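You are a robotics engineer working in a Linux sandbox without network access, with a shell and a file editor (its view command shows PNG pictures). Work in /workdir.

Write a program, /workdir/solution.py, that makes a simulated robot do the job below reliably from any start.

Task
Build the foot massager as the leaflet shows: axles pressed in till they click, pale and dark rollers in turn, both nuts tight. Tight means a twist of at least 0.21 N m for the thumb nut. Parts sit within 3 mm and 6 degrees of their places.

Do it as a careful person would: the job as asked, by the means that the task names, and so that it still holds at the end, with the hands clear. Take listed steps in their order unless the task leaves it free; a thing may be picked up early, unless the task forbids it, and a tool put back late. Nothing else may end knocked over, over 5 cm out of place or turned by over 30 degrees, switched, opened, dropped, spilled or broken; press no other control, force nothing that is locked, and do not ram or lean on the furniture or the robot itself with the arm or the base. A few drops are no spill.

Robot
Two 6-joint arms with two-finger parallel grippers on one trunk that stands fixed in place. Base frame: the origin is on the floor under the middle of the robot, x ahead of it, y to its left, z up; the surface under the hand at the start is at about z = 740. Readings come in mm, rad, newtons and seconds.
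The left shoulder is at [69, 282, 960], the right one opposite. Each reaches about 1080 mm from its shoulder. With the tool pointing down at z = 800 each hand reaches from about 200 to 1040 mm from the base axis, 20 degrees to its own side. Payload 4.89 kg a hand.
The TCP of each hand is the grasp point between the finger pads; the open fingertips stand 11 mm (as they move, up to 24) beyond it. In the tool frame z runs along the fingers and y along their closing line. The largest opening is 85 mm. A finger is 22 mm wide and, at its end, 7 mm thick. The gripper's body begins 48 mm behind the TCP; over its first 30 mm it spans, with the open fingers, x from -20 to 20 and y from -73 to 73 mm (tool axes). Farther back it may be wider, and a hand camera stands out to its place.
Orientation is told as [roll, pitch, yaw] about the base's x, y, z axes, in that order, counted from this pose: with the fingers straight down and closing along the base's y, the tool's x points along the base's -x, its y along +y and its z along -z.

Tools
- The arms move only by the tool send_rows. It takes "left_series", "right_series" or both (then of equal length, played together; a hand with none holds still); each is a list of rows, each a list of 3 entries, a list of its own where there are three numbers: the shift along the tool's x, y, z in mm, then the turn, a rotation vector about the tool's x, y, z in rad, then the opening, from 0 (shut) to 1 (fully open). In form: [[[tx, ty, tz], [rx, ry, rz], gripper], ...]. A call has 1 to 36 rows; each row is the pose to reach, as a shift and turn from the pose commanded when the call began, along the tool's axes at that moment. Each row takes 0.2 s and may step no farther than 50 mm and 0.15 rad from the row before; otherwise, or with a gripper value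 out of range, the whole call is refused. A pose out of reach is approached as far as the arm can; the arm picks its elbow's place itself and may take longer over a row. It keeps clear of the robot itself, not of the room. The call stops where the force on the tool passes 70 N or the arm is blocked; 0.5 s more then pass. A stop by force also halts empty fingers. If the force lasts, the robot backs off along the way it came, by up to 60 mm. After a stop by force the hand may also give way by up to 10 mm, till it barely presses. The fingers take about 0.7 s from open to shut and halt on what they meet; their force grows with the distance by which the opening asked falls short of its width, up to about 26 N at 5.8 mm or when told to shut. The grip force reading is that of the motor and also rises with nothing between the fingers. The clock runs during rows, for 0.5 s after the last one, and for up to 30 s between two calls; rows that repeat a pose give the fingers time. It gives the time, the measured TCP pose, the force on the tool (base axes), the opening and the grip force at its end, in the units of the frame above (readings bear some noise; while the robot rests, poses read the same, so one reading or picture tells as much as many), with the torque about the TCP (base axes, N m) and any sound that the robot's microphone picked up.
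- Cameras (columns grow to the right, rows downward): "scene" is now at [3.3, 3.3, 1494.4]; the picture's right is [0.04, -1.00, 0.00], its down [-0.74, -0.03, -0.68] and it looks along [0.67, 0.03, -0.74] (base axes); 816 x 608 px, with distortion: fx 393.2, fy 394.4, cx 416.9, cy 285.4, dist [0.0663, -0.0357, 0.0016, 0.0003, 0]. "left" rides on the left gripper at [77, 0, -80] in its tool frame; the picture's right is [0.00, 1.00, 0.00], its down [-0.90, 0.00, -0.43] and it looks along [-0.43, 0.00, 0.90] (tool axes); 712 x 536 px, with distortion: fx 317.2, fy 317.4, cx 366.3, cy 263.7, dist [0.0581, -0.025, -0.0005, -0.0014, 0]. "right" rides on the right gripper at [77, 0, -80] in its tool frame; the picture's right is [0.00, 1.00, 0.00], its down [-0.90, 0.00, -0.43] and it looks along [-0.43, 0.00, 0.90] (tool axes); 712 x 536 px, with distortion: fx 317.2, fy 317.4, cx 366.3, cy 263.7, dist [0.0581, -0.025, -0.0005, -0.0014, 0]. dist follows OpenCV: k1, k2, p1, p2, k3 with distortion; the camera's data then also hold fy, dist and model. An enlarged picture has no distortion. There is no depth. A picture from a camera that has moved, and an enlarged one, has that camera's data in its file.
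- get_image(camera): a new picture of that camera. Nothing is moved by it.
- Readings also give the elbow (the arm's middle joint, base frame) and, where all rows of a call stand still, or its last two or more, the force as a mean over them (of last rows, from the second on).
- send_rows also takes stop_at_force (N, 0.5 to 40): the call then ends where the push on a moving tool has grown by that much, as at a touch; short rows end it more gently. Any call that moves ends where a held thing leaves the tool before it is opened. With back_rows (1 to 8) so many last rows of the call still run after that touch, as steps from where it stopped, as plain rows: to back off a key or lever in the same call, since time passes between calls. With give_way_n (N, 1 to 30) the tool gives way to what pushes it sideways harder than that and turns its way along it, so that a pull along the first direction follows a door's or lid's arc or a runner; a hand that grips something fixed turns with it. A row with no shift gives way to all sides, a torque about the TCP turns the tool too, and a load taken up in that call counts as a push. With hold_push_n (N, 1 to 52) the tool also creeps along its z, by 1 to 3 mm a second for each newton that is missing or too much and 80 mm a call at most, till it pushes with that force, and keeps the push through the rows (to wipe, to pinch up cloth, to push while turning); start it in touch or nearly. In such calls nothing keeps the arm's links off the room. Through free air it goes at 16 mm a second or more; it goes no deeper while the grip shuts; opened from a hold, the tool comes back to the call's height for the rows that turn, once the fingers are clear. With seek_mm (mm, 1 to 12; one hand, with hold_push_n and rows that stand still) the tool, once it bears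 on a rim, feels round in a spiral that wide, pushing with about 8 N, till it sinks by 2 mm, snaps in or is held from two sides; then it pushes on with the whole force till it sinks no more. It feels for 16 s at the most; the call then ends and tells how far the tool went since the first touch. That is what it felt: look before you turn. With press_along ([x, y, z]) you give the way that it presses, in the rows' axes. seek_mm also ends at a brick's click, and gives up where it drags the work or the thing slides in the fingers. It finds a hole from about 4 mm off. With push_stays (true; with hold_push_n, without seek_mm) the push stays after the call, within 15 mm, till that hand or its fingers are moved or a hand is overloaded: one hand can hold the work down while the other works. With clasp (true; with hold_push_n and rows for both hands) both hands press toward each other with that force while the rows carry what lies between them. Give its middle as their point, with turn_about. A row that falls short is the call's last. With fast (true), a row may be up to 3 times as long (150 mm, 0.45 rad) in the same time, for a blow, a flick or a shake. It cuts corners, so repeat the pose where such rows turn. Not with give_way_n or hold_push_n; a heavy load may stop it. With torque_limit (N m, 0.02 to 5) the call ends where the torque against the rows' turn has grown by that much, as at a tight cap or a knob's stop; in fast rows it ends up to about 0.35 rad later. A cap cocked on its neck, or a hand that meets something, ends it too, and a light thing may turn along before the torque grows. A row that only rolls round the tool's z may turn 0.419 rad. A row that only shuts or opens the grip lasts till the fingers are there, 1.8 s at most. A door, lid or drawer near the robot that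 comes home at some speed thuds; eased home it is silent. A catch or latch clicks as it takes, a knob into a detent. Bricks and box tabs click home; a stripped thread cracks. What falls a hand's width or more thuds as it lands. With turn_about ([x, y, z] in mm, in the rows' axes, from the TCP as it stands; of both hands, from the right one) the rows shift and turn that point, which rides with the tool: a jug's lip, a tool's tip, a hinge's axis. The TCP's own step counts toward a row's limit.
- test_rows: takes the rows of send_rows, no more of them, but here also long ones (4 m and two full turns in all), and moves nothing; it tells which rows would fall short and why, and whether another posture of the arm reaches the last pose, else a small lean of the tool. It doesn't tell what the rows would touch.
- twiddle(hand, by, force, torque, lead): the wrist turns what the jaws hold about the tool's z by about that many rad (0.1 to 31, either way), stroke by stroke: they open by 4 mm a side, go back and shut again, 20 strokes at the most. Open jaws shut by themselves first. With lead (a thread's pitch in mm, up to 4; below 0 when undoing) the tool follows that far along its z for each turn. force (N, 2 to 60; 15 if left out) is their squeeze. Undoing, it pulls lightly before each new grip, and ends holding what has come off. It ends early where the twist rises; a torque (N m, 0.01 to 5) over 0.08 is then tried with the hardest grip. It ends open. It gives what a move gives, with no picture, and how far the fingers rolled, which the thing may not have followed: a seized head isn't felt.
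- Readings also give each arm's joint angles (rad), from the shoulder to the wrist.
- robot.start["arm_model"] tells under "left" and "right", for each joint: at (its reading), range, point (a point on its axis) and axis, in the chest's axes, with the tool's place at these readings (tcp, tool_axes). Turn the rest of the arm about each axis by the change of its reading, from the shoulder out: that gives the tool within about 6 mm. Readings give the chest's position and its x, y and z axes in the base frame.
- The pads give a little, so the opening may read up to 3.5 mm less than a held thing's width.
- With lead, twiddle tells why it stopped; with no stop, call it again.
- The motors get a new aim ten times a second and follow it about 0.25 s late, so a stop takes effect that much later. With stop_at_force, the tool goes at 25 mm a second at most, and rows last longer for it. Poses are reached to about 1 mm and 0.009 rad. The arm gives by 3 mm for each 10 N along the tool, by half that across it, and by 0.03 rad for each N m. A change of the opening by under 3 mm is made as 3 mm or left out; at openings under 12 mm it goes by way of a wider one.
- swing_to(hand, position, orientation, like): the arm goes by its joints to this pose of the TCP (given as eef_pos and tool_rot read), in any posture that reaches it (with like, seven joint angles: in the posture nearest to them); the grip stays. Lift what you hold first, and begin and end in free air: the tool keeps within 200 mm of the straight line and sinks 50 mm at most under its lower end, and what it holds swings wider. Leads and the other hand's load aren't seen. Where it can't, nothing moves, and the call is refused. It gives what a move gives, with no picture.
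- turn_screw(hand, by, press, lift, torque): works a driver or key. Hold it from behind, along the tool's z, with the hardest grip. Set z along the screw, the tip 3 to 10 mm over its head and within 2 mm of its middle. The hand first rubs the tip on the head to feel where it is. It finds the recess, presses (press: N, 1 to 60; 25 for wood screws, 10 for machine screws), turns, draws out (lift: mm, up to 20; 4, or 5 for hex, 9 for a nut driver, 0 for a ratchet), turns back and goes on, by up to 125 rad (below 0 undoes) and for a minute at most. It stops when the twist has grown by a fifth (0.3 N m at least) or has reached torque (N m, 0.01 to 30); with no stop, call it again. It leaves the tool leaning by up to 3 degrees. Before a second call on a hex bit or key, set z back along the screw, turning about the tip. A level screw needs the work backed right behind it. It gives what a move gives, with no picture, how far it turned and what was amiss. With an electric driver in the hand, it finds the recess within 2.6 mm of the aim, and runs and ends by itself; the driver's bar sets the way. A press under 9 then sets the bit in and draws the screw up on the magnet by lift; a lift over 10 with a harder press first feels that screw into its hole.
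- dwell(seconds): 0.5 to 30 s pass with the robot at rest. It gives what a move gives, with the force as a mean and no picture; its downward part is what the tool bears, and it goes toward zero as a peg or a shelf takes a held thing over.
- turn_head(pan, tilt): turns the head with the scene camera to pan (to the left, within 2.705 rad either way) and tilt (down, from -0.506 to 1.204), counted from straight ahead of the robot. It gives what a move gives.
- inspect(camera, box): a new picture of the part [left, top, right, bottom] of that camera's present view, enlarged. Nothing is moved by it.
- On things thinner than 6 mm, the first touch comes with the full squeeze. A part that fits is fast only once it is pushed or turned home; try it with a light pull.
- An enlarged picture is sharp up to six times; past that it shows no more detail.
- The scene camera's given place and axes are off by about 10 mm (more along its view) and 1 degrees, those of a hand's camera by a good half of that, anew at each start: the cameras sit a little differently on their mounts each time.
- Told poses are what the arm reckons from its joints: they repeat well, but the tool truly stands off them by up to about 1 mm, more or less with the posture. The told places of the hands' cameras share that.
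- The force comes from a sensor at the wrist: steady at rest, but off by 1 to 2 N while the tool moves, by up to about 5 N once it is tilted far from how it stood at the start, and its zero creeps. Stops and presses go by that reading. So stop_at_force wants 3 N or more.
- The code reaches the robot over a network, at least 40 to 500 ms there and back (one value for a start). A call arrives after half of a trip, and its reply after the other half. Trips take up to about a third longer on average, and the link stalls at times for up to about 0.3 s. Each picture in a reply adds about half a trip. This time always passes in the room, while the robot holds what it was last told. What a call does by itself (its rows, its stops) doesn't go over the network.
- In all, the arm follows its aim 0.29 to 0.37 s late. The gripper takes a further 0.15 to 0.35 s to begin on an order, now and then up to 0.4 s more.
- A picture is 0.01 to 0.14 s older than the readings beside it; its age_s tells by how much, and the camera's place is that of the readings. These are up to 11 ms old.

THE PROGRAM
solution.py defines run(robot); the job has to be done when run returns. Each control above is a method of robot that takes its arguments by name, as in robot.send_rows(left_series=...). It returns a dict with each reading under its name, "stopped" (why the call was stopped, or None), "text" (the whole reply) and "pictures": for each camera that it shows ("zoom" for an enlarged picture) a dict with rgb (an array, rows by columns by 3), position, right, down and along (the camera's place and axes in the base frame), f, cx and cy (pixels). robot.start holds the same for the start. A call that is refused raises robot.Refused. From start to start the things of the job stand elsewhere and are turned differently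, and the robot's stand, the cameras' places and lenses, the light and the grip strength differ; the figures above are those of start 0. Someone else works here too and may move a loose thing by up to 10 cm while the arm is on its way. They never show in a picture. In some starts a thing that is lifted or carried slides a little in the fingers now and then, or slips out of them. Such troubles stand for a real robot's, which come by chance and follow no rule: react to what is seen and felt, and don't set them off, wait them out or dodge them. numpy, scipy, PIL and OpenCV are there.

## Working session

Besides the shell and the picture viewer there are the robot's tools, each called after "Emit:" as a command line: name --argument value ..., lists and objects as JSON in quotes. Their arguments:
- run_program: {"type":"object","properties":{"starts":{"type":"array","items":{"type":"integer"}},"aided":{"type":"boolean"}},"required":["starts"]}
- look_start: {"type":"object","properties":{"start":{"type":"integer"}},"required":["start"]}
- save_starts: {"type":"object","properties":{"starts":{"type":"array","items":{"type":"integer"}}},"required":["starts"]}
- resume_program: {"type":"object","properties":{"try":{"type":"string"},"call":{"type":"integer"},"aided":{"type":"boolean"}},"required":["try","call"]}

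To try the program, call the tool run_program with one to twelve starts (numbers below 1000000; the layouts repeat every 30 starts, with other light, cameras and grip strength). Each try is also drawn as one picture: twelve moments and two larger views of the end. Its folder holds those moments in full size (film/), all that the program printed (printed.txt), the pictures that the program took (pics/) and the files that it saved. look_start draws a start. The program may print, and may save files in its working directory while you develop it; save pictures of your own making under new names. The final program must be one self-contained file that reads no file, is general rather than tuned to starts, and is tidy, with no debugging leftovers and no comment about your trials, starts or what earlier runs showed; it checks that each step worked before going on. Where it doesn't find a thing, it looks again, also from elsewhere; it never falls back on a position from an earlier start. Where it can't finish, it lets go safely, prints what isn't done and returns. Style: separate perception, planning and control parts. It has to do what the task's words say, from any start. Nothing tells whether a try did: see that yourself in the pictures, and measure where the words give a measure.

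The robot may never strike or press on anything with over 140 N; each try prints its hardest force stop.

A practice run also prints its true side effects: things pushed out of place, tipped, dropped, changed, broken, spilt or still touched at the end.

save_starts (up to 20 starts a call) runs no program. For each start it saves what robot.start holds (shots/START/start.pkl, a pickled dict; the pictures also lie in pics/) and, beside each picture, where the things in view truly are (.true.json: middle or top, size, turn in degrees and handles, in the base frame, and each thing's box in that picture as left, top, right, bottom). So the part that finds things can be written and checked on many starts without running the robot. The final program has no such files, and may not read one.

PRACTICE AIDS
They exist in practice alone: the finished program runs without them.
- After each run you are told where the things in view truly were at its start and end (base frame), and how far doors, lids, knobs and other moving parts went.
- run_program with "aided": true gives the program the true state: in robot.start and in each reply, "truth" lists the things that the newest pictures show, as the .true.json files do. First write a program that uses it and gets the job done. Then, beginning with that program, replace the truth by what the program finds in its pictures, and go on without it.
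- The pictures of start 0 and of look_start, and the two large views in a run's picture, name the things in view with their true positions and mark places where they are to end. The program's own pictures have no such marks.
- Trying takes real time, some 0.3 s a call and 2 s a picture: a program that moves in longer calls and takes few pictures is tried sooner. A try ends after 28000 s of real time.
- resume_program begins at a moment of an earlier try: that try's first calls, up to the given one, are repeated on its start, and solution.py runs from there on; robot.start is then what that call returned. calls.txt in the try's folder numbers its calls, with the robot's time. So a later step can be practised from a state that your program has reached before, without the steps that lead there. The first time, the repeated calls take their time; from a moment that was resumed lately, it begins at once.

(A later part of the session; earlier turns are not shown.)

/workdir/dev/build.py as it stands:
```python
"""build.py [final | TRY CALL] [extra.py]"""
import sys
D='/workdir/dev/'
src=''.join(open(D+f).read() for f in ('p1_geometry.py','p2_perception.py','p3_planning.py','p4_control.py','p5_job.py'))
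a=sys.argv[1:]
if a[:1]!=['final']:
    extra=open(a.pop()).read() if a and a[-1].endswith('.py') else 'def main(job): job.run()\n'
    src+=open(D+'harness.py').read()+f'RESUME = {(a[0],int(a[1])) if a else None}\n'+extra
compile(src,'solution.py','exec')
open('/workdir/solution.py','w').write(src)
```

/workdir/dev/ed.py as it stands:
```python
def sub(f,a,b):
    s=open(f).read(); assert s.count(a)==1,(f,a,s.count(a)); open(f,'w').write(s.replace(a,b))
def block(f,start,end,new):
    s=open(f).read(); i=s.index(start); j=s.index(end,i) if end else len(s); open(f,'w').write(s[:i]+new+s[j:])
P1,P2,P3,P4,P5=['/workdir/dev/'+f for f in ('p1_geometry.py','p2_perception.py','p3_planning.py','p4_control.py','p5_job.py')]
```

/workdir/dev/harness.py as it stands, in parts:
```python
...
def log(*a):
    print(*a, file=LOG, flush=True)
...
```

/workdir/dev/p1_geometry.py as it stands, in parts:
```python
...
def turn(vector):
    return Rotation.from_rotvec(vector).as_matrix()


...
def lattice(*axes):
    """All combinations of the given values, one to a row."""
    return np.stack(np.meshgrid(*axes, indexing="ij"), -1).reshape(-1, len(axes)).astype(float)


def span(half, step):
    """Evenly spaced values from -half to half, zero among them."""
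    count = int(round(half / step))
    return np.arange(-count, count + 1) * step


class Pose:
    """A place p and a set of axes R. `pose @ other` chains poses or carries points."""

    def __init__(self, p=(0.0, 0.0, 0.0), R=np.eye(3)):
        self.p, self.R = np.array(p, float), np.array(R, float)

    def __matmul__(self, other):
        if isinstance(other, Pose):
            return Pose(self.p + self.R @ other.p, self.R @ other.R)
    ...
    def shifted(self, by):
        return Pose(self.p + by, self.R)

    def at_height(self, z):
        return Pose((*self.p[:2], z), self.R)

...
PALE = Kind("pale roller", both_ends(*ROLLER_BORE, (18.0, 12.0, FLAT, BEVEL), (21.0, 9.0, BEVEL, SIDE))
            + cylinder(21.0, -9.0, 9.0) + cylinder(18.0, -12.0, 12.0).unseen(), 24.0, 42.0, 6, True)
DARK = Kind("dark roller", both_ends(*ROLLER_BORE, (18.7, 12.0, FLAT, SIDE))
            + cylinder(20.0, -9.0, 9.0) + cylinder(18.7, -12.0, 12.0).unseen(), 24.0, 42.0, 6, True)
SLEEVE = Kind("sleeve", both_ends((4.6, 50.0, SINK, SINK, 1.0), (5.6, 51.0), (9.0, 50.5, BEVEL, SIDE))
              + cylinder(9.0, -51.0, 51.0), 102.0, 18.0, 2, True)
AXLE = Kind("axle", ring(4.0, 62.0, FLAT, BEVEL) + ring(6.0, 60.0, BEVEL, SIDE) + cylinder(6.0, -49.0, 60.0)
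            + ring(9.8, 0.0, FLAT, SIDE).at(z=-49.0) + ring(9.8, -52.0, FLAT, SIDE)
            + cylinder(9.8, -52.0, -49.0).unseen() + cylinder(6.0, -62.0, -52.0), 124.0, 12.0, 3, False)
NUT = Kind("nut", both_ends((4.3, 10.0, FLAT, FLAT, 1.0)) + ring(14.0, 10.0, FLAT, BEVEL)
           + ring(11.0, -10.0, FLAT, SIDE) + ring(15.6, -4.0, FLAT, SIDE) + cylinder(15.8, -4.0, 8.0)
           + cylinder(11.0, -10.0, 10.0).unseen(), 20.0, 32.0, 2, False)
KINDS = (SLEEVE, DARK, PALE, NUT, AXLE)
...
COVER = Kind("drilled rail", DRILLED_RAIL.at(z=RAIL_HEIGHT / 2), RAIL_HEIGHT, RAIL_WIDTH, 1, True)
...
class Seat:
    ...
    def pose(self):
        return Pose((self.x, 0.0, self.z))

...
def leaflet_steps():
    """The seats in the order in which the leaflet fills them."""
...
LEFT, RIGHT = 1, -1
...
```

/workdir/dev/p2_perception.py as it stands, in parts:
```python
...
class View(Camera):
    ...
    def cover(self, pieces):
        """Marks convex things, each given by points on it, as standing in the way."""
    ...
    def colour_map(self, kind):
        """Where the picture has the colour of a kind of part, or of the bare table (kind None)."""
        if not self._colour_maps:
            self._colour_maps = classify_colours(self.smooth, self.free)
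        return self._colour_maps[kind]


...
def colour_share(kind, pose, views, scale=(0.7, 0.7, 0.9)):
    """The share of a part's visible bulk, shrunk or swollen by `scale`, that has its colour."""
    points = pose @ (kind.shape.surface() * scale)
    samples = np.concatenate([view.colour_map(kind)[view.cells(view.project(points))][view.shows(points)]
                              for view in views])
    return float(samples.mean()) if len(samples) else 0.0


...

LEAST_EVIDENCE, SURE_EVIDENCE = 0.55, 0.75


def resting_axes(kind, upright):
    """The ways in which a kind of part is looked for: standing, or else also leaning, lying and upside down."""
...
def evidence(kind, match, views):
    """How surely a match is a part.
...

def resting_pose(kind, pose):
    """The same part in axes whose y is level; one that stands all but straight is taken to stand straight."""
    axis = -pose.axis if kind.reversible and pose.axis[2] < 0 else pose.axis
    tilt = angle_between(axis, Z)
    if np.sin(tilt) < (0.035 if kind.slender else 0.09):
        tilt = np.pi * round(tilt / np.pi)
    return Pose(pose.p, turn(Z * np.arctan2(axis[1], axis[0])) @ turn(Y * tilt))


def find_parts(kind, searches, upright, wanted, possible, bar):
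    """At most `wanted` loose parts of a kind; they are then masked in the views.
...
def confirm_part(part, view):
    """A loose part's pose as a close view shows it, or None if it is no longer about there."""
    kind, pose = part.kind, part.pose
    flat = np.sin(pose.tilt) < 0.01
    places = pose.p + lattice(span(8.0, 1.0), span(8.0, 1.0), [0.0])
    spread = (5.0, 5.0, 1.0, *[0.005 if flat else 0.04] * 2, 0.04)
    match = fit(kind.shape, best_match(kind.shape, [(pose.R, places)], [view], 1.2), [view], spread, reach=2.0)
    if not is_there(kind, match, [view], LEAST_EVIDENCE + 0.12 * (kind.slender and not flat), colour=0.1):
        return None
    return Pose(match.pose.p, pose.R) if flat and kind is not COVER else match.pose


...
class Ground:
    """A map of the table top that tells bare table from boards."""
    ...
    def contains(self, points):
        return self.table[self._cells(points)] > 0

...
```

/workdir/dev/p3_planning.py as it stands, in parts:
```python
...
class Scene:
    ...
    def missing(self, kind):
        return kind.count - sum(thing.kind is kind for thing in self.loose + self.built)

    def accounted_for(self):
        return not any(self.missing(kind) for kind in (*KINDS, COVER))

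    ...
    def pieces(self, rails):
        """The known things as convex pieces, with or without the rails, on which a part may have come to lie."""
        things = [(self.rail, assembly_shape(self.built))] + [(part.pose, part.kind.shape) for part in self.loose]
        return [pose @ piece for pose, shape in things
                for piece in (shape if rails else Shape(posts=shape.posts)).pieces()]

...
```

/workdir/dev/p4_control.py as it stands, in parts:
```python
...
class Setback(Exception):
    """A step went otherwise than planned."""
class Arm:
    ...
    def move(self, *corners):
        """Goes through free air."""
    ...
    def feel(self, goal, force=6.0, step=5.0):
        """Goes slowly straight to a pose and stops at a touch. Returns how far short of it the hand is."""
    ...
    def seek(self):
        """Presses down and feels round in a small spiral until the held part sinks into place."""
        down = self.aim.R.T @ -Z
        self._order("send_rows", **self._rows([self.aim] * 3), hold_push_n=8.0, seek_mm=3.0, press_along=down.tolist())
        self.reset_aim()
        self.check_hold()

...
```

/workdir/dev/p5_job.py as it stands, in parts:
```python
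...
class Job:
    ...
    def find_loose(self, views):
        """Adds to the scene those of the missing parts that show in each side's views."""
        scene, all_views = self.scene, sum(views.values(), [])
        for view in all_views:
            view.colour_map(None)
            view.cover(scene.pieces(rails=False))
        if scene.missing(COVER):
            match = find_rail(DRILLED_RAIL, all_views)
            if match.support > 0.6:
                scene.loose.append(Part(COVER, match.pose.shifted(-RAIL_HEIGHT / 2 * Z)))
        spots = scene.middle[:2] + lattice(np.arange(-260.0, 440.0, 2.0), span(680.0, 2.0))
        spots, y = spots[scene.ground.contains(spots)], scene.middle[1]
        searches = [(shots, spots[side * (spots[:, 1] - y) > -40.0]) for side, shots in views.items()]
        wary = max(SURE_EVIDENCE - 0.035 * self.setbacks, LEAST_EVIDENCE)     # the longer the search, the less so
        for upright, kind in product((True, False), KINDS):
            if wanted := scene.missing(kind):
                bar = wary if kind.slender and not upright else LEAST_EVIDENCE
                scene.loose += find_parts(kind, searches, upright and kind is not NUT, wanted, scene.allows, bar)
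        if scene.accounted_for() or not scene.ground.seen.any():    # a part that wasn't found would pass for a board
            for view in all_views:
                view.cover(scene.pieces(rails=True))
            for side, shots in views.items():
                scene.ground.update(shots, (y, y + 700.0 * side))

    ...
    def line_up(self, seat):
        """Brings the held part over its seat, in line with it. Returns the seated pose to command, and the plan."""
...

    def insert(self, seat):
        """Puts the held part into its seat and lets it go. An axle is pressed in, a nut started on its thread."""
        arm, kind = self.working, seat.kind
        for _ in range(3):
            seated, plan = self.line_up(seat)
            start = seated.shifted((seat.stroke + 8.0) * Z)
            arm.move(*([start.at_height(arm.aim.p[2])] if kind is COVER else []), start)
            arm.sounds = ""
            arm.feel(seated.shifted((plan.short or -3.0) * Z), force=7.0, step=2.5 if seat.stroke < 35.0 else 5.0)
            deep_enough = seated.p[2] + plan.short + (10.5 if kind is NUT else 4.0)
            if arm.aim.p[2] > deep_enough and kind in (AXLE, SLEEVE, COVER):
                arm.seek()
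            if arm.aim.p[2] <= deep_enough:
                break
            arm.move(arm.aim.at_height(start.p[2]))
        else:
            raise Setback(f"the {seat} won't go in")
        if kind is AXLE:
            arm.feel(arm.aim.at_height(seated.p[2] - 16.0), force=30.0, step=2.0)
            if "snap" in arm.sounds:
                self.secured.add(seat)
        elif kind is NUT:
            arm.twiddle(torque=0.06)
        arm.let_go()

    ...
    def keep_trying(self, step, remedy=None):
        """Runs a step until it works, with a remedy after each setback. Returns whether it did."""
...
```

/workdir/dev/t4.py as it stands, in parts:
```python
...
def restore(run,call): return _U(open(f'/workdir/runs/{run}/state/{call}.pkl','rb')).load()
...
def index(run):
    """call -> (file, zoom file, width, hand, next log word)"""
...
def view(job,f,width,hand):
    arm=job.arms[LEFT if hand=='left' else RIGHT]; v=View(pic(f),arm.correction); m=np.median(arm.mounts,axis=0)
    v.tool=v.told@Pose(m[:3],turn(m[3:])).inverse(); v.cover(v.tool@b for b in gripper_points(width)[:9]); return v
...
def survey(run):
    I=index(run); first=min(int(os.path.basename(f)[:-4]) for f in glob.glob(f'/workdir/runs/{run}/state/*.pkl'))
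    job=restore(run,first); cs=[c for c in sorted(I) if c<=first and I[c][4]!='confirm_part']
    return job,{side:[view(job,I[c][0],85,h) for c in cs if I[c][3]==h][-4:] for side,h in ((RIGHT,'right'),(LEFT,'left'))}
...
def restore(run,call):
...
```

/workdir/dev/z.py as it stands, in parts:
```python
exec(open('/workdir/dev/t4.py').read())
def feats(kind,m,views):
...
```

```bash
cd /workdir; cut -c1-260 runs/023_start15/log.txt | grep -v plan_placements | sed -n 1,12p; echo ...; cut -c1-300 runs/023_start15/log.txt | grep -v -E 'plan_placements|track_level' | tail -62; cat /tmp/r0.txt /tmp/r1.txt | cut -c1-200
```

```text
  #103 274.1 send l n12  [766.8, 315.2, 1011.7] [0.002, 0.0, 1.51] F [-0.4, -0.2, 0.1] M -0.01 w 0.0 33.2  
  #104 282.5 send l n36 {'stop_at_force': 6.0} [767.0, 315.2, 833.8] [0.002, -0.002, 1.508] F [-0.2, -0.4, 0.5] M 0.01 w 0.0 32.5  
  #105 284.5 send l n4 {'stop_at_force': 6.0} [766.3, 315.7, 819.2] [0.002, -0.002, 1.508] F [0.2, -0.6, 0.1] M 0.01 w 0.0 33.3  
  #106 look d[-0.55  0.95  0.29] r[ 2.09  0.95 -0.62]
    confirm_part 0.4s axle [832.41 311.41 750.21] t97 d[ 0.07  0.32 -0.06] r[-6.47 -5.44 -1.72]
  #108 291.2 send l n19  [786.9, 321.0, 951.4] [0.002, 0.7, 2.294] F [0.2, 0.0, 1.1] M -0.04 w 0.0 32.7  
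  #109 298.4 send l n30 {'stop_at_force': 6.0} [787.4, 320.4, 809.4] [0.0, 0.698, 2.294] F [0.3, 0.1, 1.8] M -0.05 w 0.0 33.1  
  #110 look d[-0.18  0.83 -0.91] r[ 2.22  1.9  -1.81]
    confirm_part 0.5s axle [832.41 311.41 750.21] t97 d[ 0.47 -1.45 -0.44] r[16.69 15.3  -3.16]
== left axle (call 110, t 298.4)
  #112 303.3 send l n5  [787.0, 320.5, 955.5] [0.0, 0.698, 2.294] F [0.4, 0.2, 0.8] M -0.09 w 0.0 32.4  
  #113 310.1 send l n28  [831.8, 306.4, 955.4] [0.011, 0.025, -0.457] F [0.3, -0.3, -0.2] M 0.0 w 26.0 0.2  
...
    confirm_part 0.5s axle [832.41 311.41 750.21] t97 d[ 0.47 -1.45 -0.44] r[16.69 15.3  -3.16]
== left axle (call 110, t 298.4)
  #112 303.3 send l n5  [787.0, 320.5, 955.5] [0.0, 0.698, 2.294] F [0.4, 0.2, 0.8] M -0.09 w 0.0 32.4  
  #113 310.1 send l n28  [831.8, 306.4, 955.4] [0.011, 0.025, -0.457] F [0.3, -0.3, -0.2] M 0.0 w 26.0 0.2  
  #114 312.2 send l n5  [837.9, 304.4, 954.7] [-0.002, 0.129, -0.85] F [-0.2, -0.3, 0.3] M 0.01 w 26.0 0.0  
  #115 319.3 send l n30 {'stop_at_force': 6.0} [838.5, 304.4, 813.5] [0.0, 0.129, -0.848] F [-0.2, 0.0, -0.1] M 0.02 w 26.0 0.0  
  #116 look d[ 0.54 -1.13  0.29] r[ 0.84  2.3  -1.86]
    confirm_part 0.4s axle [832.41 311.41 750.21] t97 d[ 0.44 -1.   -0.57] r[-16.4  -12.3  -12.86]
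  #117 321.9 send l n2  [836.4, 306.7, 798.0] [-0.002, 0.105, -0.859] F [0.1, -0.7, 0.2] M 0.01 w 26.0 0.1  
  #118 324.5 send l n7 {'stop_at_force': 6.0} [834.2, 308.9, 768.4] [-0.002, 0.105, -0.857] F [-0.1, -0.5, 0.2] M 0.01 w 26.0 0.1  
  #119 326.4 send l n1  [834.2, 308.8, 768.4] [-0.002, 0.105, -0.857] F [-0.2, -0.6, 0.0] M 0.01 w 11.7 43.1  
  #121 335.3 send l n25  [875.3, 317.4, 806.6] [0.004, 0.0, 1.756] F [-0.3, -0.4, -0.4] M -0.01 w 11.7 42.4  
  #122 337.8 send l n7 {'stop_at_force': 6.0} [875.5, 317.4, 780.0] [0.004, 0.0, 1.756] F [-0.3, -0.3, 0.2] M 0.01 w 11.7 42.9  
  #123 340.4 send l n7 {'stop_at_force': 4.0} [875.7, 317.5, 767.3] [0.004, 0.0, 1.756] F [-0.5, -0.2, 0.6] M 0.0 w 11.7 42.4  
  #124 342.2 send l n1  [875.7, 317.5, 767.3] [0.004, 0.0, 1.756] F [-0.5, -0.3, 0.3] M 0.0 w 21.1 0.1  
  #125 343.7 send l n2  [875.3, 317.7, 811.8] [0.004, 0.0, 1.756] F [0.0, -0.2, 0.0] M -0.01 w 21.1 0.1  
  #127 347.4 send l n5  [875.3, 317.6, 950.6] [0.002, 0.0, 1.756] F [-0.3, -0.1, -0.3] M -0.02 w 21.1 0.1  
  #128 350.2 send l n8  [861.1, 394.4, 951.1] [0.002, 0.609, 1.758] F [0.5, -1.0, 0.8] M -0.04 w 26.0 0.1  
  #129 357.5 send l n31 {'stop_at_force': 6.0} [861.2, 394.2, 805.1] [0.004, 0.608, 1.758] F [0.9, -0.1, 1.2] M -0.07 w 26.0 0.1  
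  #130 look d[0.37 0.86 0.  ] r[ 3.59  3.29 -1.91]
    confirm_part 0.4s axle [875.18 317.81 749.8 ] t90 d[-0.02  1.32 -0.97] r[-8.29 -1.57  4.35]
  #131 360.1 send l n2  [861.5, 387.5, 792.4] [-0.003, 0.618, 1.763] F [0.1, -0.3, 0.4] M -0.01 w 26.0 0.1  
  #132 362.8 send l n8 {'stop_at_force': 6.0} [865.1, 370.5, 768.3] [-0.003, 0.618, 1.763] F [0.4, 0.0, 0.5] M -0.04 w 26.0 0.0  
  #133 364.5 send l n1  [865.0, 370.0, 768.3] [-0.003, 0.62, 1.762] F [0.5, 0.0, 0.8] M -0.06 w 11.7 43.2  
  #135 375.2 send l n36  [751.3, 141.2, 995.9] [-0.667, -0.51, 0.443] F [-0.1, 1.2, 1.3] M -0.15 w 11.7 42.5  
  #136 377.9 send l n8  [705.0, 46.4, 996.1] [0.003, -0.962, -0.36] F [-0.8, 1.3, 0.9] M -0.15 w 11.7 42.8  
  #137 383.2 send l n21 {'stop_at_force': 6.0} [705.4, 46.9, 899.3] [0.003, -0.962, -0.36] F [-0.7, 1.0, 1.3] M -0.11 w 11.7 42.7  
  #138 look d[-0.99 -0.17  0.01] r[ 1.64 -1.93  0.52]
    locate_held 0.5s s0.85 v0.87 d[0.84 0.43 5.47] r[ -0.09 -11.48   0.12] grip [32.77  0.43 51.56]
    track_assembly 0.2s d[ 0.34 -0.51  0.16] r[-0.72  0.08 -2.01] at [704.88  -6.58 756.89]
  #140 386.9 send l n2  [702.7, 47.2, 903.1] [-0.004, -0.948, -0.354] F [-0.5, 1.2, 1.0] M -0.15 w 11.7 43.0  
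  #141 look d[-0.64 -0.09 -0.36] r[ 1.02 -1.73  0.35]
    locate_held 0.5s s0.86 v0.88 d[-0.18  0.09  0.06] r[ 0.29  4.52 -0.41] grip [32.59  0.52 51.62]
    track_assembly 0.2s d[-0.07  0.15  0.07] r[-0.15  0.11 -0.22] at [704.81  -6.43 756.95]
  #143 390.5 send l n2  [690.1, 53.9, 883.9] [-0.004, -0.948, -0.354] F [-0.4, 0.9, 1.4] M -0.11 w 11.7 43.0  
  #144 393.1 send l n10 {'stop_at_force': 7.0} [690.1, 53.8, 874.1] [-0.002, -0.957, -0.354] F [-0.1, 0.7, 2.5] M -0.11 w 11.7 42.7 stopped in row 8 (left hand): TOUCH 
  #145 410.9 send l n3 {'hold_push_n': 8.0, 'seek_mm': 3.0, 'press_along': [0.8119607484284411, 0.0026727945380415168, 0.583705918404879]} [692.2, 54.4, 872.2] [-0.003, -0.956, -0.363] F [-0.6, 0.4, 9.5] M -0.09 w 11.7 43.1  
  #146 412.4 send l n2  [692.0, 55.3, 879.4] [-0.007, -0.948, -0.354] F [-0.8, 0.8, 1.1] M -0.08 w 11.7 42.7  
  #148 415.6 send l n6  [702.6, 48.6, 914.5] [-0.007, -0.948, -0.346] F [-0.9, 0.9, 1.3] M -0.08 w 11.7 42.3  
  #149 417.7 send l n5 {'stop_at_force': 6.0} [702.6, 48.6, 899.3] [-0.007, -0.948, -0.346] F [-0.8, 0.8, 1.0] M -0.08 w 11.7 42.6  
  #150 look d[-0.27  1.19 -3.98] r[-0.55  6.69  9.01]
    locate_held 0.6s s0.89 v0.86 d[-0.94 -0.4  -3.99] r[ 4.52 37.23 -6.58] grip [31.64  0.13 47.64]
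    track_assembly 0.3s d[ 0.12  0.05 -0.03] r[ 0.31 -0.19  0.27] at [704.93  -6.38 756.92]
  #152 421.4 send l n2  [703.4, 46.3, 899.7] [0.012, -0.99, -0.361] F [-0.4, 0.9, 1.2] M -0.12 w 11.7 42.8  
  #153 look d[-0.28 -0.32 -0.19] r[-0.96  4.8   4.53]
    locate_held 0.6s s0.88 v0.88 d[ 0.08  0.06 -0.01] r[ 0.39  0.4  -0.6 ] grip [31.73  0.19 47.63]
    track_assembly 0.3s d[-0.03  0.   -0.17] r[-0.4  -0.27 -0.23] at [704.9   -6.38 756.75]
  #155 425.4 send l n2  [690.8, 53.7, 879.7] [0.012, -0.99, -0.359] F [-0.4, 0.7, 1.1] M -0.09 w 11.7 42.8  
  #156 427.7 send l n10 {'stop_at_force': 7.0} [690.6, 53.4, 871.5] [0.011, -0.993, -0.36] F [0.1, 0.4, 3.1] M -0.1 w 11.7 43.2 stopped in row 7 (left hand): TOUCH 
  #157 445.4 send l n3 {'hold_push_n': 8.0, 'seek_mm': 3.0, 'press_along': [0.8369820603421526, -0.008482015316862246, 0.5471645877444643]} [689.6, 55.5, 869.6] [0.011, -0.995, -0.365] F [-1.8, -0.4, 9.3] M -0.13 w 11.7 42.7  
  #158 446.9 send l n2  [690.0, 56.8, 875.7] [0.019, -0.986, -0.372] F [-0.3, 1.2, 0.9] M -0.16 w 11.7 42.6  
  #160 450.1 send l n6  [703.5, 48.5, 923.2] [0.019, -0.986, -0.372] F [-0.5, 0.7, 1.0] M -0.09 w 11.7 42.2  
  #161 452.7 send l n7 {'stop_at_force': 6.0} [703.4, 48.5, 895.8] [0.019, -0.986, -0.372] F [-0.5, 0.7, 1.5] M -0.07 w 11.7 42.7  
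  #162 look d[-0.    1.65 -3.9 ] r[5.12 4.07 4.39]
    locate_held 0.5s s0.89 v0.87 d[-1.87 -0.28 -0.87] r[ 3.72  0.14 -6.1 ] grip [29.86 -0.08 46.76]
    track_assembly 0.3s d[ 0.1   0.19 -0.09] r[ 0.61  0.15 -0.01] at [705.    -6.19 756.67]
  #164 456.2 send l n2  [690.8, 53.7, 878.0] [0.019, -0.986, -0.372] F [-0.5, 0.6, 1.8] M -0.07 w 11.7 42.9  
  #165 458.6 send l n10 {'stop_at_force': 7.0} [690.7, 53.2, 869.7] [0.019, -0.988, -0.372] F [0.0, 0.3, 2.9] M -0.09 w 11.7 43.0 stopped in row 7 (left hand): TOUCH 
  #166 476.4 send l n3 {'hold_push_n': 8.0, 'seek_mm': 3.0, 'press_along': [0.8350260695804363, -0.009772782632303278, 0.550123582334615]} [690.3, 56.1, 867.7] [0.018, -0.995, -0.381] F [-1.8, -0.5, 9.7] M -0.09 w 11.7 42.2  
  #167 477.9 send l n2  [690.8, 57.2, 873.8] [0.028, -0.985, -0.38] F [-0.4, 1.0, 0.8] M -0.13 w 11.7 42.5  
!! SETBACK the left axle won't go in
== END rss 186 cpu 17.125518412
016_start1 True {'sleeve': 1.31, 'dark': 0.78, 'pale': 0.75, 'nut': 0.92, 'axle': 0.83} []
016_start4 True {'sleeve': 1.28, 'dark': 0.58, 'pale': 0.7, 'nut': 0.87, 'axle': 0.8} ['dark roller']
017_start1 True {'sleeve': 1.32, 'dark': 0.75, 'pale': 0.66, 'nut': 0.94, 'axle': 0.78} []
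017_start5 True {'sleeve': 1.29, 'dark': 0.76, 'pale': 0.72, 'nut': 0.84, 'axle': 0.85} []
018_start36 True {'sleeve': 1.3, 'dark': 0.7, 'pale': 0.7, 'nut': 0.75, 'axle': 0.83} []
018_start40 False {'sleeve': 1.3, 'dark': 0.7, 'pale': 0.68, 'nut': 0.9, 'axle': 0.8} []
019_start12 True {'sleeve': 1.29, 'dark': 0.72, 'pale': 0.68, 'nut': 0.87, 'axle': 0.75} ['dark roller']
019_start14 True {'sleeve': 1.28, 'dark': 0.72, 'pale': 0.66, 'nut': 0.81, 'axle': 0.78} ['nut']
020_start16 True {'sleeve': 1.3, 'dark': 0.76, 'pale': 0.72, 'nut': 0.78, 'axle': 0.88} []
020_start18 True {'sleeve': 1.25, 'dark': 0.76, 'pale': 0.69, 'nut': 0.86, 'axle': 0.81} []
022_start19 True {'sleeve': 1.3, 'dark': 0.68, 'pale': 0.55, 'nut': 0.92, 'axle': 0.71} []
020_start19 68 [('axle', array([768., 292., 809.]), 0)] {'axle': [0.63]}
020_start19 252 [('axle', array([768., 293., 808.]), 0)] {'axle': [0.55]}
020_start19 383 [('axle', array([880., 476., 747.]), 93)] {'axle': [0.9]}
020_start19 547 [('axle', array([879., 487., 747.]), 93)] {'axle': [0.91]}
020_start19 694 [('axle', array([869., 475., 747.]), 93)] {'axle': [0.79]}
022_start15 91 [('axle', array([832., 311., 750.]), 97)] {'axle': [0.9]}
022_start15 171 [('axle', array([862., 428., 746.]), 93)] {'axle': [0.88]}
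022_start18 109 [('axle', array([780., 375., 809.]), 0)] {'axle': [0.56]}
016_start3 True {'sleeve': 1.33, 'dark': 0.76, 'pale': 0.68, 'nut': 0.94, 'axle': 0.82} []
016_start5 True {'sleeve': 1.26, 'dark': 0.75, 'pale': 0.7, 'nut': 0.83, 'axle': 0.85} []
017_start2 True {'sleeve': 1.3, 'dark': 0.76, 'pale': 0.73, 'nut': 0.84, 'axle': 0.86} ['nut']
017_start9 True {'sleeve': 1.26, 'dark': 0.71, 'pale': 0.63, 'nut': 0.85, 'axle': 0.86} ['dark roller']
018_start37 True {'sleeve': 1.3, 'dark': 0.79, 'pale': 0.71, 'nut': 0.84, 'axle': 0.87} []
018_start41 True {'sleeve': 1.27, 'dark': 0.78, 'pale': 0.72, 'nut': 0.83, 'axle': 0.88} []
019_start13 True {'sleeve': 1.3, 'dark': 0.8, 'pale': 0.74, 'nut': 0.89, 'axle': 0.9} []
019_start15 True {'sleeve': 1.28, 'dark': 0.7, 'pale': 0.62, 'nut': 0.87, 'axle': 0.85} []
020_start17 True {'sleeve': 1.28, 'dark': 0.71, 'pale': 0.66, 'nut': 0.74, 'axle': 0.9} []
020_start19 True {'sleeve': 1.32, 'dark': 0.73, 'pale': 0.65, 'nut': 0.95, 'axle': 0.72} []
019_start14 50 [('axle', array([641., 192., 749.]), 97)] {'axle': [0.83]}
020_start19 170 [('axle', array([768., 293., 809.]), 0)] {'axle': [0.6]}
020_start19 301 [('axle', array([899., 375., 747.]), 93)] {'axle': [0.78]}
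020_start19 465 [('axle', array([880., 469., 746.]), 93)] {'axle': [0.92]}
020_start19 633 [('axle', array([768., 293., 809.]), 0)] {'axle': [0.55]}
020_start19 752 [('axle', array([869., 475., 747.]), 93)] {'axle': [0.77]}
022_start15 139 [('axle', array([736.,  33., 821.]), 154)] {'axle': [0.9]}
022_start18 71 [('axle', array([776., 341., 810.]), 0)] {'axle': [0.8]}
```

```bash
cd /workdir; cat > dev/x.py <<'EOF'
exec(open('/workdir/dev/t4.py').read())
_is=is_there; EV=[]
def is_there(kind,match,views,bar=.55,colour=.25):
    r=_is(kind,match,views,.40,colour)
    if r: EV.append((kind.name.split()[0],round(float(evidence(kind,match,views)),2),round(match.support,2),tuple(int(x) for x in match.pose.p)))
    return r
def spots_of(sc,V):
    spots = sc.middle[:2] + lattice(np.arange(-260.0, 440.0, 2.0), span(680.0, 2.0))
    spots, y = spots[sc.ground.contains(spots)], sc.middle[1]
    return [(shots, spots[side * (spots[:, 1] - y) > -40.0]) for side, shots in V.items()]
if sys.argv[1]=='0':
  for run in ['022_start19','019_start15','017_start9','016_start4','018_start40','019_start12','020_start17','019_start14','017_start1','020_start18']:
    job,V=survey(run); sc=job.scene; allv=sum(V.values(),[])
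    sc.loose=[p for p in sc.loose if p.kind is COVER]; sc.ground=Ground(sc.middle,allv)
    for v in allv: v.colour_map(None); v.cover(sc.pieces(rails=False))
    S=spots_of(sc,V); out=[]
    for kind in (SLEEVE,DARK,PALE):
        EV.clear(); find_parts(kind,S,True,kind.count+1,sc.allows,.4); out.append([e[1] for e in EV][-3:]+[len(EV)])
    print(run,out,flush=True)
else:
  for run,call in [('020_start19',c) for c in (68,170,252,301,633)]+[('022_start18',109),('022_start15',91),('019_start14',50),('022_start15',171)]:
    job=restore(run,call); sc=job.scene; I=index(run); EV.clear()
    cs=[c for c in sorted(I) if c>call and I[c][4]!='confirm_part'][:4]
    views=[view(job,I[c][0],85,I[c][3]) for c in cs]; side=LEFT if I[cs[0]][3]=='left' else RIGHT
    sc.loose=[p for p in sc.loose if p.kind is not AXLE]; sc.refuted=[]
    for v in views: v.colour_map(None); v.cover(sc.pieces(rails=False))
    find_parts(AXLE,spots_of(sc,{side:views}),True,4,sc.allows,.4); print(run,call,EV,flush=True)
EOF
export OMP_NUM_THREADS=1 OPENBLAS_NUM_THREADS=1; (python3 dev/x.py 0 > /tmp/r0.txt 2>&1 & python3 dev/x.py 1 > /tmp/r1.txt 2>&1; wait); cat /tmp/r0.txt /tmp/r1.txt
echo SEEKS; grep -B1 -A1 seek_mm runs/01[4-9]*/log.txt runs/02[0-2]*/log.txt | cut -c1-210 | head -40
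echo INSERTS; grep -h -B2 "stop_at_force': 30" runs/019_start14/log.txt runs/022_start1[58]/log.txt runs/020_start19/log.txt | cut -c1-170
```

```text
022_start19 [[1.33, 1.3, 2], [0.72, 0.68, 0.68, 6], [0.58, 0.57, 0.55, 6]]
019_start15 [[1.31, 1.28, 2], [0.74, 0.7, 0.4, 7], [0.64, 0.63, 0.62, 6]]
017_start9 [[1.26, 1.26, 2], [0.75, 0.74, 0.71, 6], [0.68, 0.65, 0.63, 6]]
016_start4 [[1.28, 1.28, 2], [0.81, 0.77, 0.58, 6], [0.73, 0.72, 0.7, 6]]
018_start40 [[1.32, 1.3, 2], [0.76, 0.7, 0.7, 5], [0.7, 0.69, 0.68, 6]]
019_start12 [[1.3, 1.29, 0.41, 3], [0.76, 0.74, 0.72, 6], [0.7, 0.69, 0.68, 6]]
020_start17 [[1.3, 1.28, 0.44, 3], [0.76, 0.72, 0.71, 6], [0.68, 0.66, 0.66, 6]]
019_start14 [[1.3, 1.28, 2], [0.73, 0.73, 0.72, 6], [0.67, 0.66, 0.66, 6]]
017_start1 [[1.33, 1.32, 0.43, 3], [0.76, 0.76, 0.75, 6], [0.68, 0.68, 0.66, 6]]
020_start18 [[1.27, 1.25, 0.45, 3], [0.77, 0.77, 0.76, 6], [0.73, 0.72, 0.69, 6]]
020_start19 68 [('axle', 0.85, 0.67, (773, 373, 810)), ('axle', 0.63, 0.5, (768, 292, 808)), ('axle', 0.46, 0.41, (763, 214, 808))]
020_start19 170 [('axle', 0.6, 0.53, (768, 293, 808)), ('axle', 0.44, 0.39, (773, 372, 809)), ('axle', 0.41, 0.37, (763, 214, 809))]
020_start19 252 [('axle', 0.55, 0.51, (768, 292, 808)), ('axle', 0.43, 0.4, (773, 373, 808)), ('axle', 0.43, 0.39, (763, 212, 808))]
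020_start19 301 [('axle', 0.54, 0.5, (767, 292, 808)), ('axle', 0.42, 0.38, (763, 213, 809)), ('axle', 0.41, 0.38, (773, 372, 808))]
020_start19 633 [('axle', 0.55, 0.5, (767, 292, 808)), ('axle', 0.42, 0.39, (773, 372, 807)), ('axle', 0.42, 0.41, (763, 213, 808))]
022_start18 109 [('axle', 0.56, 0.49, (780, 375, 808)), ('axle', 0.51, 0.52, (784, 295, 808)), ('axle', 0.44, 0.41, (775, 455, 808))]
022_start15 91 [('axle', 0.53, 0.5, (759, 284, 808)), ('axle', 0.5, 0.49, (759, 205, 808)), ('axle', 0.45, 0.47, (707, 283, 810)), ('axle', 0.41, 0.41, (761, 365, 807))]
019_start14 50 [('axle', 0.88, 0.69, (715, 417, 808)), ('axle', 0.77, 0.67, (714, 337, 808)), ('axle', 0.43, 0.39, (713, 257, 806))]
022_start15 171 [('axle', 0.56, 0.52, (759, 205, 808)), ('axle', 0.54, 0.51, (760, 285, 808)), ('axle', 0.44, 0.41, (761, 365, 808))]
SEEKS
runs/015_start9/log.txt-  #88 224.7 send r n19 {'stop_at_force': 7.0} [649.2, 29.7, 892.1] [0.002, 0.004, 1.561] F [-0.4, -0.8, 1.0] M 0.0 w 51.9 33.8 stopped in row 17 (right hand): TOUCH 
runs/015_start9/log.txt:  #89 228.9 send r n3 {'hold_push_n': 8.0, 'seek_mm': 3.0} [648.0, 29.1, 884.7] [-0.005, -0.025, 1.561] F [-0.2, -0.2, 1.4] M 0.0 w 51.9 33.9 stopped in row 3 (right hand): it sank and b
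runs/015_start9/log.txt-  #90 230.4 send r n1  [647.9, 29.1, 884.7] [-0.005, -0.025, 1.561] F [0.0, -0.2, 0.7] M -0.01 w 61.5 0.1  
--
runs/018_start41/log.txt-  #499 1289.3 send r n31 {'stop_at_force': 7.0} [681.9, 185.0, 992.8] [0.002, 0.0, 1.484] F [-0.5, 0.0, 0.5] M 0.04 w 18.0 29.1 stopped in row 4 (right hand): TOUCH 
runs/018_start41/log.txt:  #500 1306.9 send r n3 {'hold_push_n': 8.0, 'seek_mm': 3.0} [679.3, 184.8, 991.4] [-0.012, 0.005, 1.505] F [0.9, -1.9, 8.6] M -0.01 w 18.0 29.4  
runs/018_start41/log.txt-  #501 1308.2 send r n2  [678.2, 185.6, 997.0] [-0.002, -0.004, 1.487] F [-0.5, 0.0, -0.3] M 0.0 w 18.0 28.4  
--
runs/018_start41/log.txt-  #510 1322.6 send r n31 {'stop_at_force': 7.0} [682.2, 186.3, 916.9] [0.007, 0.052, 1.462] F [-0.3, 0.5, 1.5] M 0.03 w 18.0 29.2 stopped in row 20 (right hand): TOUCH 
runs/018_start41/log.txt:  #511 1333.1 send r n3 {'hold_push_n': 8.0, 'seek_mm': 3.0} [684.0, 180.9, 858.1] [0.016, 0.058, 1.463] F [-0.3, 0.2, 1.0] M 0.03 w 18.0 28.8 stopped in row 3 (right hand): it sank and
runs/018_start41/log.txt-  #512 1334.6 send r n1  [684.0, 180.9, 858.1] [0.016, 0.058, 1.463] F [-0.6, 0.1, 0.4] M 0.03 w 26.7 0.0  
--
runs/019_start13/log.txt-  #93 258.0 send l n10 {'stop_at_force': 7.0} [705.6, 23.3, 879.9] [-0.002, -0.002, -1.456] F [-0.9, -0.4, 0.8] M 0.0 w 12.0 37.1 stopped in row 8 (left hand): TOUCH 
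runs/019_start13/log.txt:  #94 276.3 send l n3 {'hold_push_n': 8.0, 'seek_mm': 3.0} [707.6, 23.6, 870.1] [-0.007, 0.004, -1.464] F [-3.4, 1.1, 9.7] M -0.01 w 11.6 36.4  
runs/019_start13/log.txt-  #95 279.3 send l n9 {'stop_at_force': 30.0} [707.5, 23.0, 860.9] [-0.007, 0.0, -1.456] F [-6.6, -0.5, 22.2] M 0.0 w 11.6 36.7  {'heard': 'snap'}
--
runs/020_start18/log.txt-  #376 813.4 send r n19 {'stop_at_force': 7.0} [745.0, 72.1, 892.0] [0.0, 0.007, 2.016] F [-0.1, -0.3, 0.9] M 0.03 w 52.0 40.7 stopped in row 16 (right hand): TOUCH 
runs/020_start18/log.txt:  #377 818.9 send r n3 {'hold_push_n': 8.0, 'seek_mm': 3.0} [743.1, 69.8, 884.5] [-0.002, -0.025, 2.014] F [1.3, -0.7, 2.4] M 0.03 w 52.0 40.2 stopped in row 3 (right hand): it sank and
runs/020_start18/log.txt-  #378 820.2 send r n1  [743.1, 69.7, 884.4] [-0.002, -0.025, 2.014] F [1.3, -0.5, 0.6] M 0.01 w 61.6 0.1  
--
runs/022_start15/log.txt-  #134 380.9 send l n10 {'stop_at_force': 7.0} [689.7, 52.7, 873.0] [0.005, -0.984, -0.363] F [-0.1, 1.0, 1.9] M -0.13 w 11.7 42.6 stopped in row 7 (left hand): TOUCH 
runs/022_start15/log.txt:  #135 391.1 send l n3 {'hold_push_n': 8.0, 'seek_mm': 3.0} [737.4, 33.3, 859.1] [0.047, -0.883, -0.381] F [-1.7, 1.2, 5.5] M -0.02 w 11.7 43.0  
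runs/022_start15/log.txt-  #136 394.0 send l n8 {'stop_at_force': 30.0} [738.2, 32.9, 854.6] [0.072, -0.895, -0.394] F [0.2, -1.0, 19.8] M 0.06 w 11.7 42.9  
INSERTS
  #75 211.5 send l n2  [678.0, -25.0, 886.7] [0.0, 0.0, -1.314] F [0.1, -0.3, 0.0] M 0.02 w 12.0 29.0  
  #76 214.3 send l n10 {'stop_at_force': 7.0} [678.2, -25.3, 868.5] [0.0, 0.002, -1.314] F [-1.0, 0.3, 5.6] M 0.03 w 12.0 28.6  
  #77 216.6 send l n8 {'stop_at_force': 30.0} [678.7, -26.0, 862.9] [0.004, -0.005, -1.313] F [-1.5, 0.0, 19.1] M 0.06 w 12.0 28.5  {'heard': 'snap'}
--
  #94 251.0 send l n2  [678.6, 27.4, 887.2] [0.0, 0.0, -1.579] F [-0.1, -0.1, -0.2] M 0.02 w 11.7 29.0  
  #95 253.8 send l n10 {'stop_at_force': 7.0} [678.9, 27.2, 867.8] [-0.002, 0.002, -1.579] F [-0.7, 0.2, 5.0] M 0.01 w 11.7 29.0  
  #96 256.1 send l n8 {'stop_at_force': 30.0} [679.5, 27.2, 861.3] [-0.002, -0.002, -1.579] F [-3.2, -0.2, 16.1] M 0.02 w 11.7 28.5  {'heard': 'snap'}
--
  #151 367.0 send l n2  [659.4, 85.1, 883.1] [-0.021, -0.824, -0.255] F [1.1, 0.2, 1.3] M -0.06 w 12.0 29.0  
  #152 370.0 send l n10 {'stop_at_force': 7.0} [659.4, 84.7, 865.2] [-0.021, -0.829, -0.255] F [0.7, 0.0, 3.2] M -0.01 w 12.0 28.8 stopped in row 10 (left hand): TOUCH 
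  #153 372.8 send l n10 {'stop_at_force': 30.0} [660.0, 84.7, 856.6] [-0.017, -0.85, -0.255] F [0.3, 0.8, 17.4] M -0.04 w 11.7 28.7  {'heard': 'snap'}
--
  #54 164.8 send l n2  [698.7, -57.2, 887.4] [-0.002, 0.003, -1.665] F [0.2, -0.4, -0.1] M 0.0 w 11.7 43.1  
  #55 168.1 send l n10 {'stop_at_force': 7.0} [698.4, -57.8, 869.2] [-0.002, 0.003, -1.665] F [-0.7, -0.1, 6.0] M 0.0 w 11.7 42.8  
  #56 170.8 send l n8 {'stop_at_force': 30.0} [698.9, -58.1, 867.9] [0.002, -0.002, -1.669] F [-4.7, 0.7, 27.1] M -0.03 w 11.7 43.0  {'heard': 'snap'}
--
  #73 211.3 send l n2  [703.6, -6.0, 888.4] [0.0, 0.0, -1.663] F [0.0, -0.6, 0.4] M 0.0 w 12.1 42.6  
  #74 214.4 send l n10 {'stop_at_force': 7.0} [704.4, -6.4, 869.4] [-0.002, 0.0, -1.663] F [-0.9, 0.3, 5.9] M 0.01 w 12.1 42.5  
  #75 217.3 send l n8 {'stop_at_force': 30.0} [704.5, -6.3, 867.1] [0.002, -0.004, -1.663] F [-5.1, 0.2, 25.7] M 0.0 w 12.1 42.3  {'heard': 'snap'}
--
  #134 380.9 send l n10 {'stop_at_force': 7.0} [689.7, 52.7, 873.0] [0.005, -0.984, -0.363] F [-0.1, 1.0, 1.9] M -0.13 w 11.7 42.6 stopped in row 7 (left hand): TOUCH 
  #135 391.1 send l n3 {'hold_push_n': 8.0, 'seek_mm': 3.0} [737.4, 33.3, 859.1] [0.047, -0.883, -0.381] F [-1.7, 1.2, 5.5] M -0.02 w 11.7 43.0  
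  #136 394.0 send l n8 {'stop_at_force': 30.0} [738.2, 32.9, 854.6] [0.072, -0.895, -0.394] F [0.2, -1.0, 19.8] M 0.06 w 11.7 42.9  
--
  #215 641.6 send l n2  [689.4, 55.8, 884.9] [0.016, -0.797, -0.447] F [-0.1, 0.4, 1.4] M -0.05 w 11.7 43.2  
  #216 644.8 send l n10 {'stop_at_force': 7.0} [689.1, 55.9, 867.8] [0.016, -0.803, -0.449] F [-0.4, 0.2, 2.3] M -0.04 w 11.7 42.3 stopped in row 10 (left hand): TOUCH 
  #217 647.9 send l n10 {'stop_at_force': 30.0} [689.6, 55.4, 862.7] [0.019, -0.836, -0.448] F [0.0, 1.0, 25.3] M -0.03 w 11.7 42.9  {'heard': 'snap'}
--
  #53 125.8 send l n2  [765.7, 26.3, 887.8] [0.002, -0.002, -1.129] F [0.6, -1.1, 0.6] M 0.0 w 12.0 40.5  
  #54 128.5 send l n10 {'stop_at_force': 7.0} [765.7, 25.9, 870.1] [0.002, 0.0, -1.129] F [-1.1, -0.2, 6.1] M 0.01 w 12.0 41.1  
  #55 130.8 send l n8 {'stop_at_force': 30.0} [765.8, 25.1, 864.2] [0.003, -0.007, -1.131] F [-1.3, -1.8, 20.5] M -0.02 w 11.6 40.7  {'heard': 'snap'}
--
  #94 201.8 send l n2  [743.4, 73.2, 888.1] [0.002, -0.002, -1.131] F [-0.2, -0.6, 0.6] M 0.03 w 12.0 40.8  
  #95 204.5 send l n10 {'stop_at_force': 7.0} [743.5, 72.9, 870.0] [0.002, -0.002, -1.131] F [-1.6, -0.6, 6.7] M 0.03 w 11.6 40.7  
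  #96 206.9 send l n8 {'stop_at_force': 30.0} [743.6, 72.3, 865.9] [0.004, -0.009, -1.131] F [-2.0, -1.0, 22.1] M 0.06 w 11.6 40.5  {'heard': 'snap'}
--
  #157 353.0 send l n2  [701.6, 116.0, 884.6] [0.005, -0.934, 0.171] F [3.4, 1.8, 0.6] M -0.13 w 11.6 40.9  
  #158 355.8 send l n10 {'stop_at_force': 7.0} [701.6, 116.1, 867.1] [0.004, -0.942, 0.175] F [2.6, 1.8, 1.3] M -0.13 w 11.6 40.6 stopped in row 10 (left hand): TOUCH 
  #159 358.6 send l n10 {'stop_at_force': 30.0} [701.2, 115.7, 858.5] [-0.003, -0.963, 0.181] F [2.7, 3.2, 18.9] M -0.07 w 11.6 40.4  {'heard': 'snap'}
--
  #53 158.1 send l n2  [765.3, -46.9, 889.0] [-0.002, 0.004, -1.342] F [-0.2, -0.5, 0.0] M -0.01 w 11.9 44.5  
  #54 161.2 send l n10 {'stop_at_force': 7.0} [765.2, -47.0, 869.8] [-0.002, 0.004, -1.342] F [-0.6, 0.0, 5.1] M -0.01 w 11.9 44.8  
  #55 163.8 send l n8 {'stop_at_force': 30.0} [765.0, -47.5, 866.8] [0.0, -0.001, -1.342] F [-3.4, -0.6, 22.0] M 0.0 w 11.9 44.9  {'heard': 'snap'}
--
  #93 251.0 send l n2  [753.1, 4.8, 888.7] [-0.002, -0.002, -1.076] F [-0.1, -0.4, 0.0] M -0.01 w 11.6 44.5  
  #94 254.1 send l n10 {'stop_at_force': 7.0} [753.4, 4.5, 870.1] [-0.002, -0.002, -1.076] F [-0.4, 0.3, 4.5] M -0.02 w 11.6 44.4  
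  #95 256.7 send l n8 {'stop_at_force': 30.0} [753.4, 3.9, 867.6] [0.002, -0.009, -1.077] F [-2.6, 0.2, 23.5] M 0.03 w 11.6 45.1  {'heard': 'snap'}
```

```bash
cd /workdir; cat > dev/tmp_ed.py <<'EOF'
exec(open('/workdir/dev/ed.py').read())
sub(P2,'''LEAST_EVIDENCE, SURE_EVIDENCE = 0.55, 0.75


''','')
block(P2,'def is_there(kind','def resting_pose','''def needed_evidence(kind, upright):
    """The more ways there are for a part to lie, the more other things can be mistaken for it."""
    return (0.66 if upright else 0.715) if kind.slender else (0.5 if upright else 0.55)


def is_there(kind, match, views, bar, colour=0.25):
    return evidence(kind, match, views) > bar and match.seen > 0.4 and colour_share(kind, match.pose, views) > colour


''')
sub(P2,'LEAST_EVIDENCE + 0.12 * (kind.slender and not flat)','max(needed_evidence(kind, flat) - 0.05, 0.55)')
block(P5,'        wary = max(SURE','        if scene.accounted_for() or','''        leniency = 0.035 * np.clip(self.setbacks - 1, 0, 4)     # for a fallen part that was sought in vain before
        for upright, kind in product((True, False), KINDS):
            if wanted := scene.missing(kind):
                upright = upright and kind is not NUT
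                bar = needed_evidence(kind, upright) - leniency * (kind.slender and not upright)
                scene.loose += find_parts(kind, searches, upright, wanted, scene.allows, bar)
''')
block(P5,'    def insert(self, seat)','        if kind is AXLE:\n            arm.feel(arm.aim.at_h','''    def lower(self, seat, seated, short):
        """Lowers the held part into its seat, feeling for the opening if it meets a rim. Returns whether it is in.

        An axle would swing in the fingers if it were dragged, so it is set down at one spot after another.
        """
        arm, kind = self.working, seat.kind
        deep_enough = seated.p[2] + short + (10.5 if kind is NUT else 4.0)
        for aside in spiral(12 if kind is AXLE else 1, 0.8):
            start = seated.shifted(aside + (seat.stroke + 8.0) * Z)
            arm.move(*([start.at_height(arm.aim.p[2])] if kind is COVER else []), start)
            arm.sounds = ""
            arm.feel(seated.shifted(aside + (short or -3.0) * Z), force=7.0, step=2.5 if seat.stroke < 35.0 else 5.0)
            if arm.aim.p[2] > deep_enough and kind in (SLEEVE, COVER):
                arm.seek()
            if arm.aim.p[2] <= deep_enough:
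                return True
        arm.move(arm.aim.at_height(start.p[2]))
        return False

    def insert(self, seat):
        """Puts the held part into its seat and lets it go. An axle is pressed in, a nut started on its thread."""
        arm, kind = self.working, seat.kind
        for _ in range(3):
            seated, plan = self.line_up(seat)
            if self.lower(seat, seated, plan.short):
                break
        else:
            raise Setback(f"the {seat} won't go in")
''')
sub(P1,'''class Pose:''','''def spiral(count, grain):
    """Level shifts that spread evenly outward from none at all."""
    return [grain * np.sqrt(k) * turn(Z * 2.4 * k) @ X for k in range(count)]


class Pose:''')
EOF
python3 dev/tmp_ed.py; awk 'length>120' dev/p[1-5]*.py; grep -n "_EVIDENCE" dev/p[1-5]*.py
cat > dev/x.py <<'EOF'
exec(open('/workdir/dev/t4.py').read())
_is=is_there; EV={}
def is_there(kind,match,views,bar=.55,colour=.25):
    r=_is(kind,match,views,bar,colour)
    if r: EV.setdefault(kind.name.split()[0],[]).append(round(float(evidence(kind,match,views)),2))
    return r
jobs=[(r,None) for r in sorted(os.listdir('/workdir/runs')) if r[:3] in ('016','017','018','019','020') or r=='022_start19']
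for r in ('019_start14','020_start19','022_start15','022_start18'):
    for m in re.finditer(r'== recover .*axle \(call (\d+)',open(f'/workdir/runs/{r}/log.txt').read()): jobs.append((r,int(m[1])))
for run,call in jobs[int(sys.argv[1])::2]:
    EV.clear()
    if call is None:
        job,V=survey(run); sc=job.scene
        sc.loose=[p for p in sc.loose if p.kind is COVER]; sc.ground=Ground(sc.middle,sum(V.values(),[])); job.find_loose(V)
        print(run,sc.accounted_for(),{k:min(v) for k,v in EV.items()},[p.kind.name for p in sc.loose if p.pose.tilt>.1],flush=True)
    else:
        job=restore(run,call); sc=job.scene; I=index(run); job.setbacks=1
        cs=[c for c in sorted(I) if c>call and I[c][4]!='confirm_part'][:4]
        views=[view(job,I[c][0],85,I[c][3]) for c in cs]; side=LEFT if I[cs[0]][3]=='left' else RIGHT
        sc.loose=[p for p in sc.loose if not (p.kind is AXLE and p.pose.tilt>.1)]; sc.refuted=[]; n=len(sc.loose)
        job.find_loose({side:views})
        print(run,call,[(p.kind.name,p.pose.p.round(),round(np.degrees(p.pose.tilt))) for p in sc.loose[n:]],EV,flush=True)
EOF
export OMP_NUM_THREADS=1 OPENBLAS_NUM_THREADS=1; nohup python3 dev/x.py 0 > /tmp/r0.txt 2>&1 &
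cd /workdir; export OMP_NUM_THREADS=1 OPENBLAS_NUM_THREADS=1; nohup python3 dev/x.py 1 > /tmp/r1.txt 2>&1 &
cd /workdir; cat > dev/tmp.py <<'EOF'
ATTEMPTS = 1
def main(job):
    S = leaflet_steps()
    _lu = Job.line_up
    def lu(s, seat):
        seated, plan = _lu(s, seat); return seated.shifted((0.4, 1.0, 0)), plan
    Job.line_up = lu
    job.keep_trying(partial(job.complete, S[2]))
    print('secured', len(job.secured))
EOF
python3 dev/build.py 022_start15 101 dev/tmp.py
```

```text
(no output)
```

Emit:
resume_program --try "022_start15" --call 101

```text
start 15: the program ran to its end; ended at 409 s after 59 calls; force stops 0; side effects: fm axle0 is still touched; picture: runs/024_start15/film.png
truly, at the start (base frame, mm): rod rail middle [704.0, -7.0, 816.0], turned -96.0 degrees; pale roller middle [584.0, 357.0, 760.0], turned 79.0 degrees; dark roller middle [680.0, -235.0, 760.0], turned -90.0 degrees; pale roller middle [578.0, -216.0, 760.0], turned -36.0 degrees; dark roller middle [707.0, 358.0, 760.0], turned 74.0 degrees; pale roller middle [603.0, 288.0, 760.0], turned -91.0 degrees; dark roller middle [751.0, -328.0, 760.0], turned -167.0 degrees; pale roller middle [602.0, -315.0, 760.0], turned -90.0 degrees; dark roller middle [705.0, 280.0, 760.0], turned -174.0 degrees; pale roller middle [572.0, 183.0, 760.0], turned 45.0 degrees; dark roller middle [680.0, -395.0, 760.0], turned -90.0 degrees; pale roller middle [602.0, -417.0, 760.0], turned -61.0 degrees; dark roller middle [706.0, 206.0, 760.0], turned 18.0 degrees; spacer sleeve middle [760.0, -220.0, 799.0], turned -90.0 degrees; spacer sleeve middle [760.0, -280.0, 799.0], turned -90.0 degrees; drilled rail middle [581.0, 2.0, 749.0], turned -110.0 degrees
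truly, at the end (base frame, mm): rod rail middle [705.0, -7.0, 816.0], turned -96.0 degrees; pale roller middle [584.0, 357.0, 760.0], turned 79.0 degrees; dark roller middle [680.0, -235.0, 760.0], turned -90.0 degrees; pale roller middle [578.0, -216.0, 760.0], turned -36.0 degrees; dark roller middle [751.0, -328.0, 760.0], turned -167.0 degrees; pale roller middle [602.0, -315.0, 760.0], turned -90.0 degrees; dark roller middle [705.0, 280.0, 760.0], turned -174.0 degrees; dark roller middle [680.0, -395.0, 760.0], turned -90.0 degrees; pale roller middle [602.0, -417.0, 760.0], turned -61.0 degrees; spacer sleeve middle [760.0, -220.0, 799.0], turned -90.0 degrees; spacer sleeve middle [760.0, -280.0, 799.0], turned -90.0 degrees; drilled rail middle [581.0, 2.0, 749.0], turned -110.0 degrees; axle middle [724.0, 40.0, 848.0], turned -6.0 degrees; axle middle [705.0, -7.0, 809.0], turned 174.0 degrees; axle middle [700.0, -58.0, 809.0], turned -173.0 degrees; thumb nut middle [829.0, -386.0, 750.0], turned 173.0 degrees
Setback: the axle has shifted in the fingers.
secured 2
```

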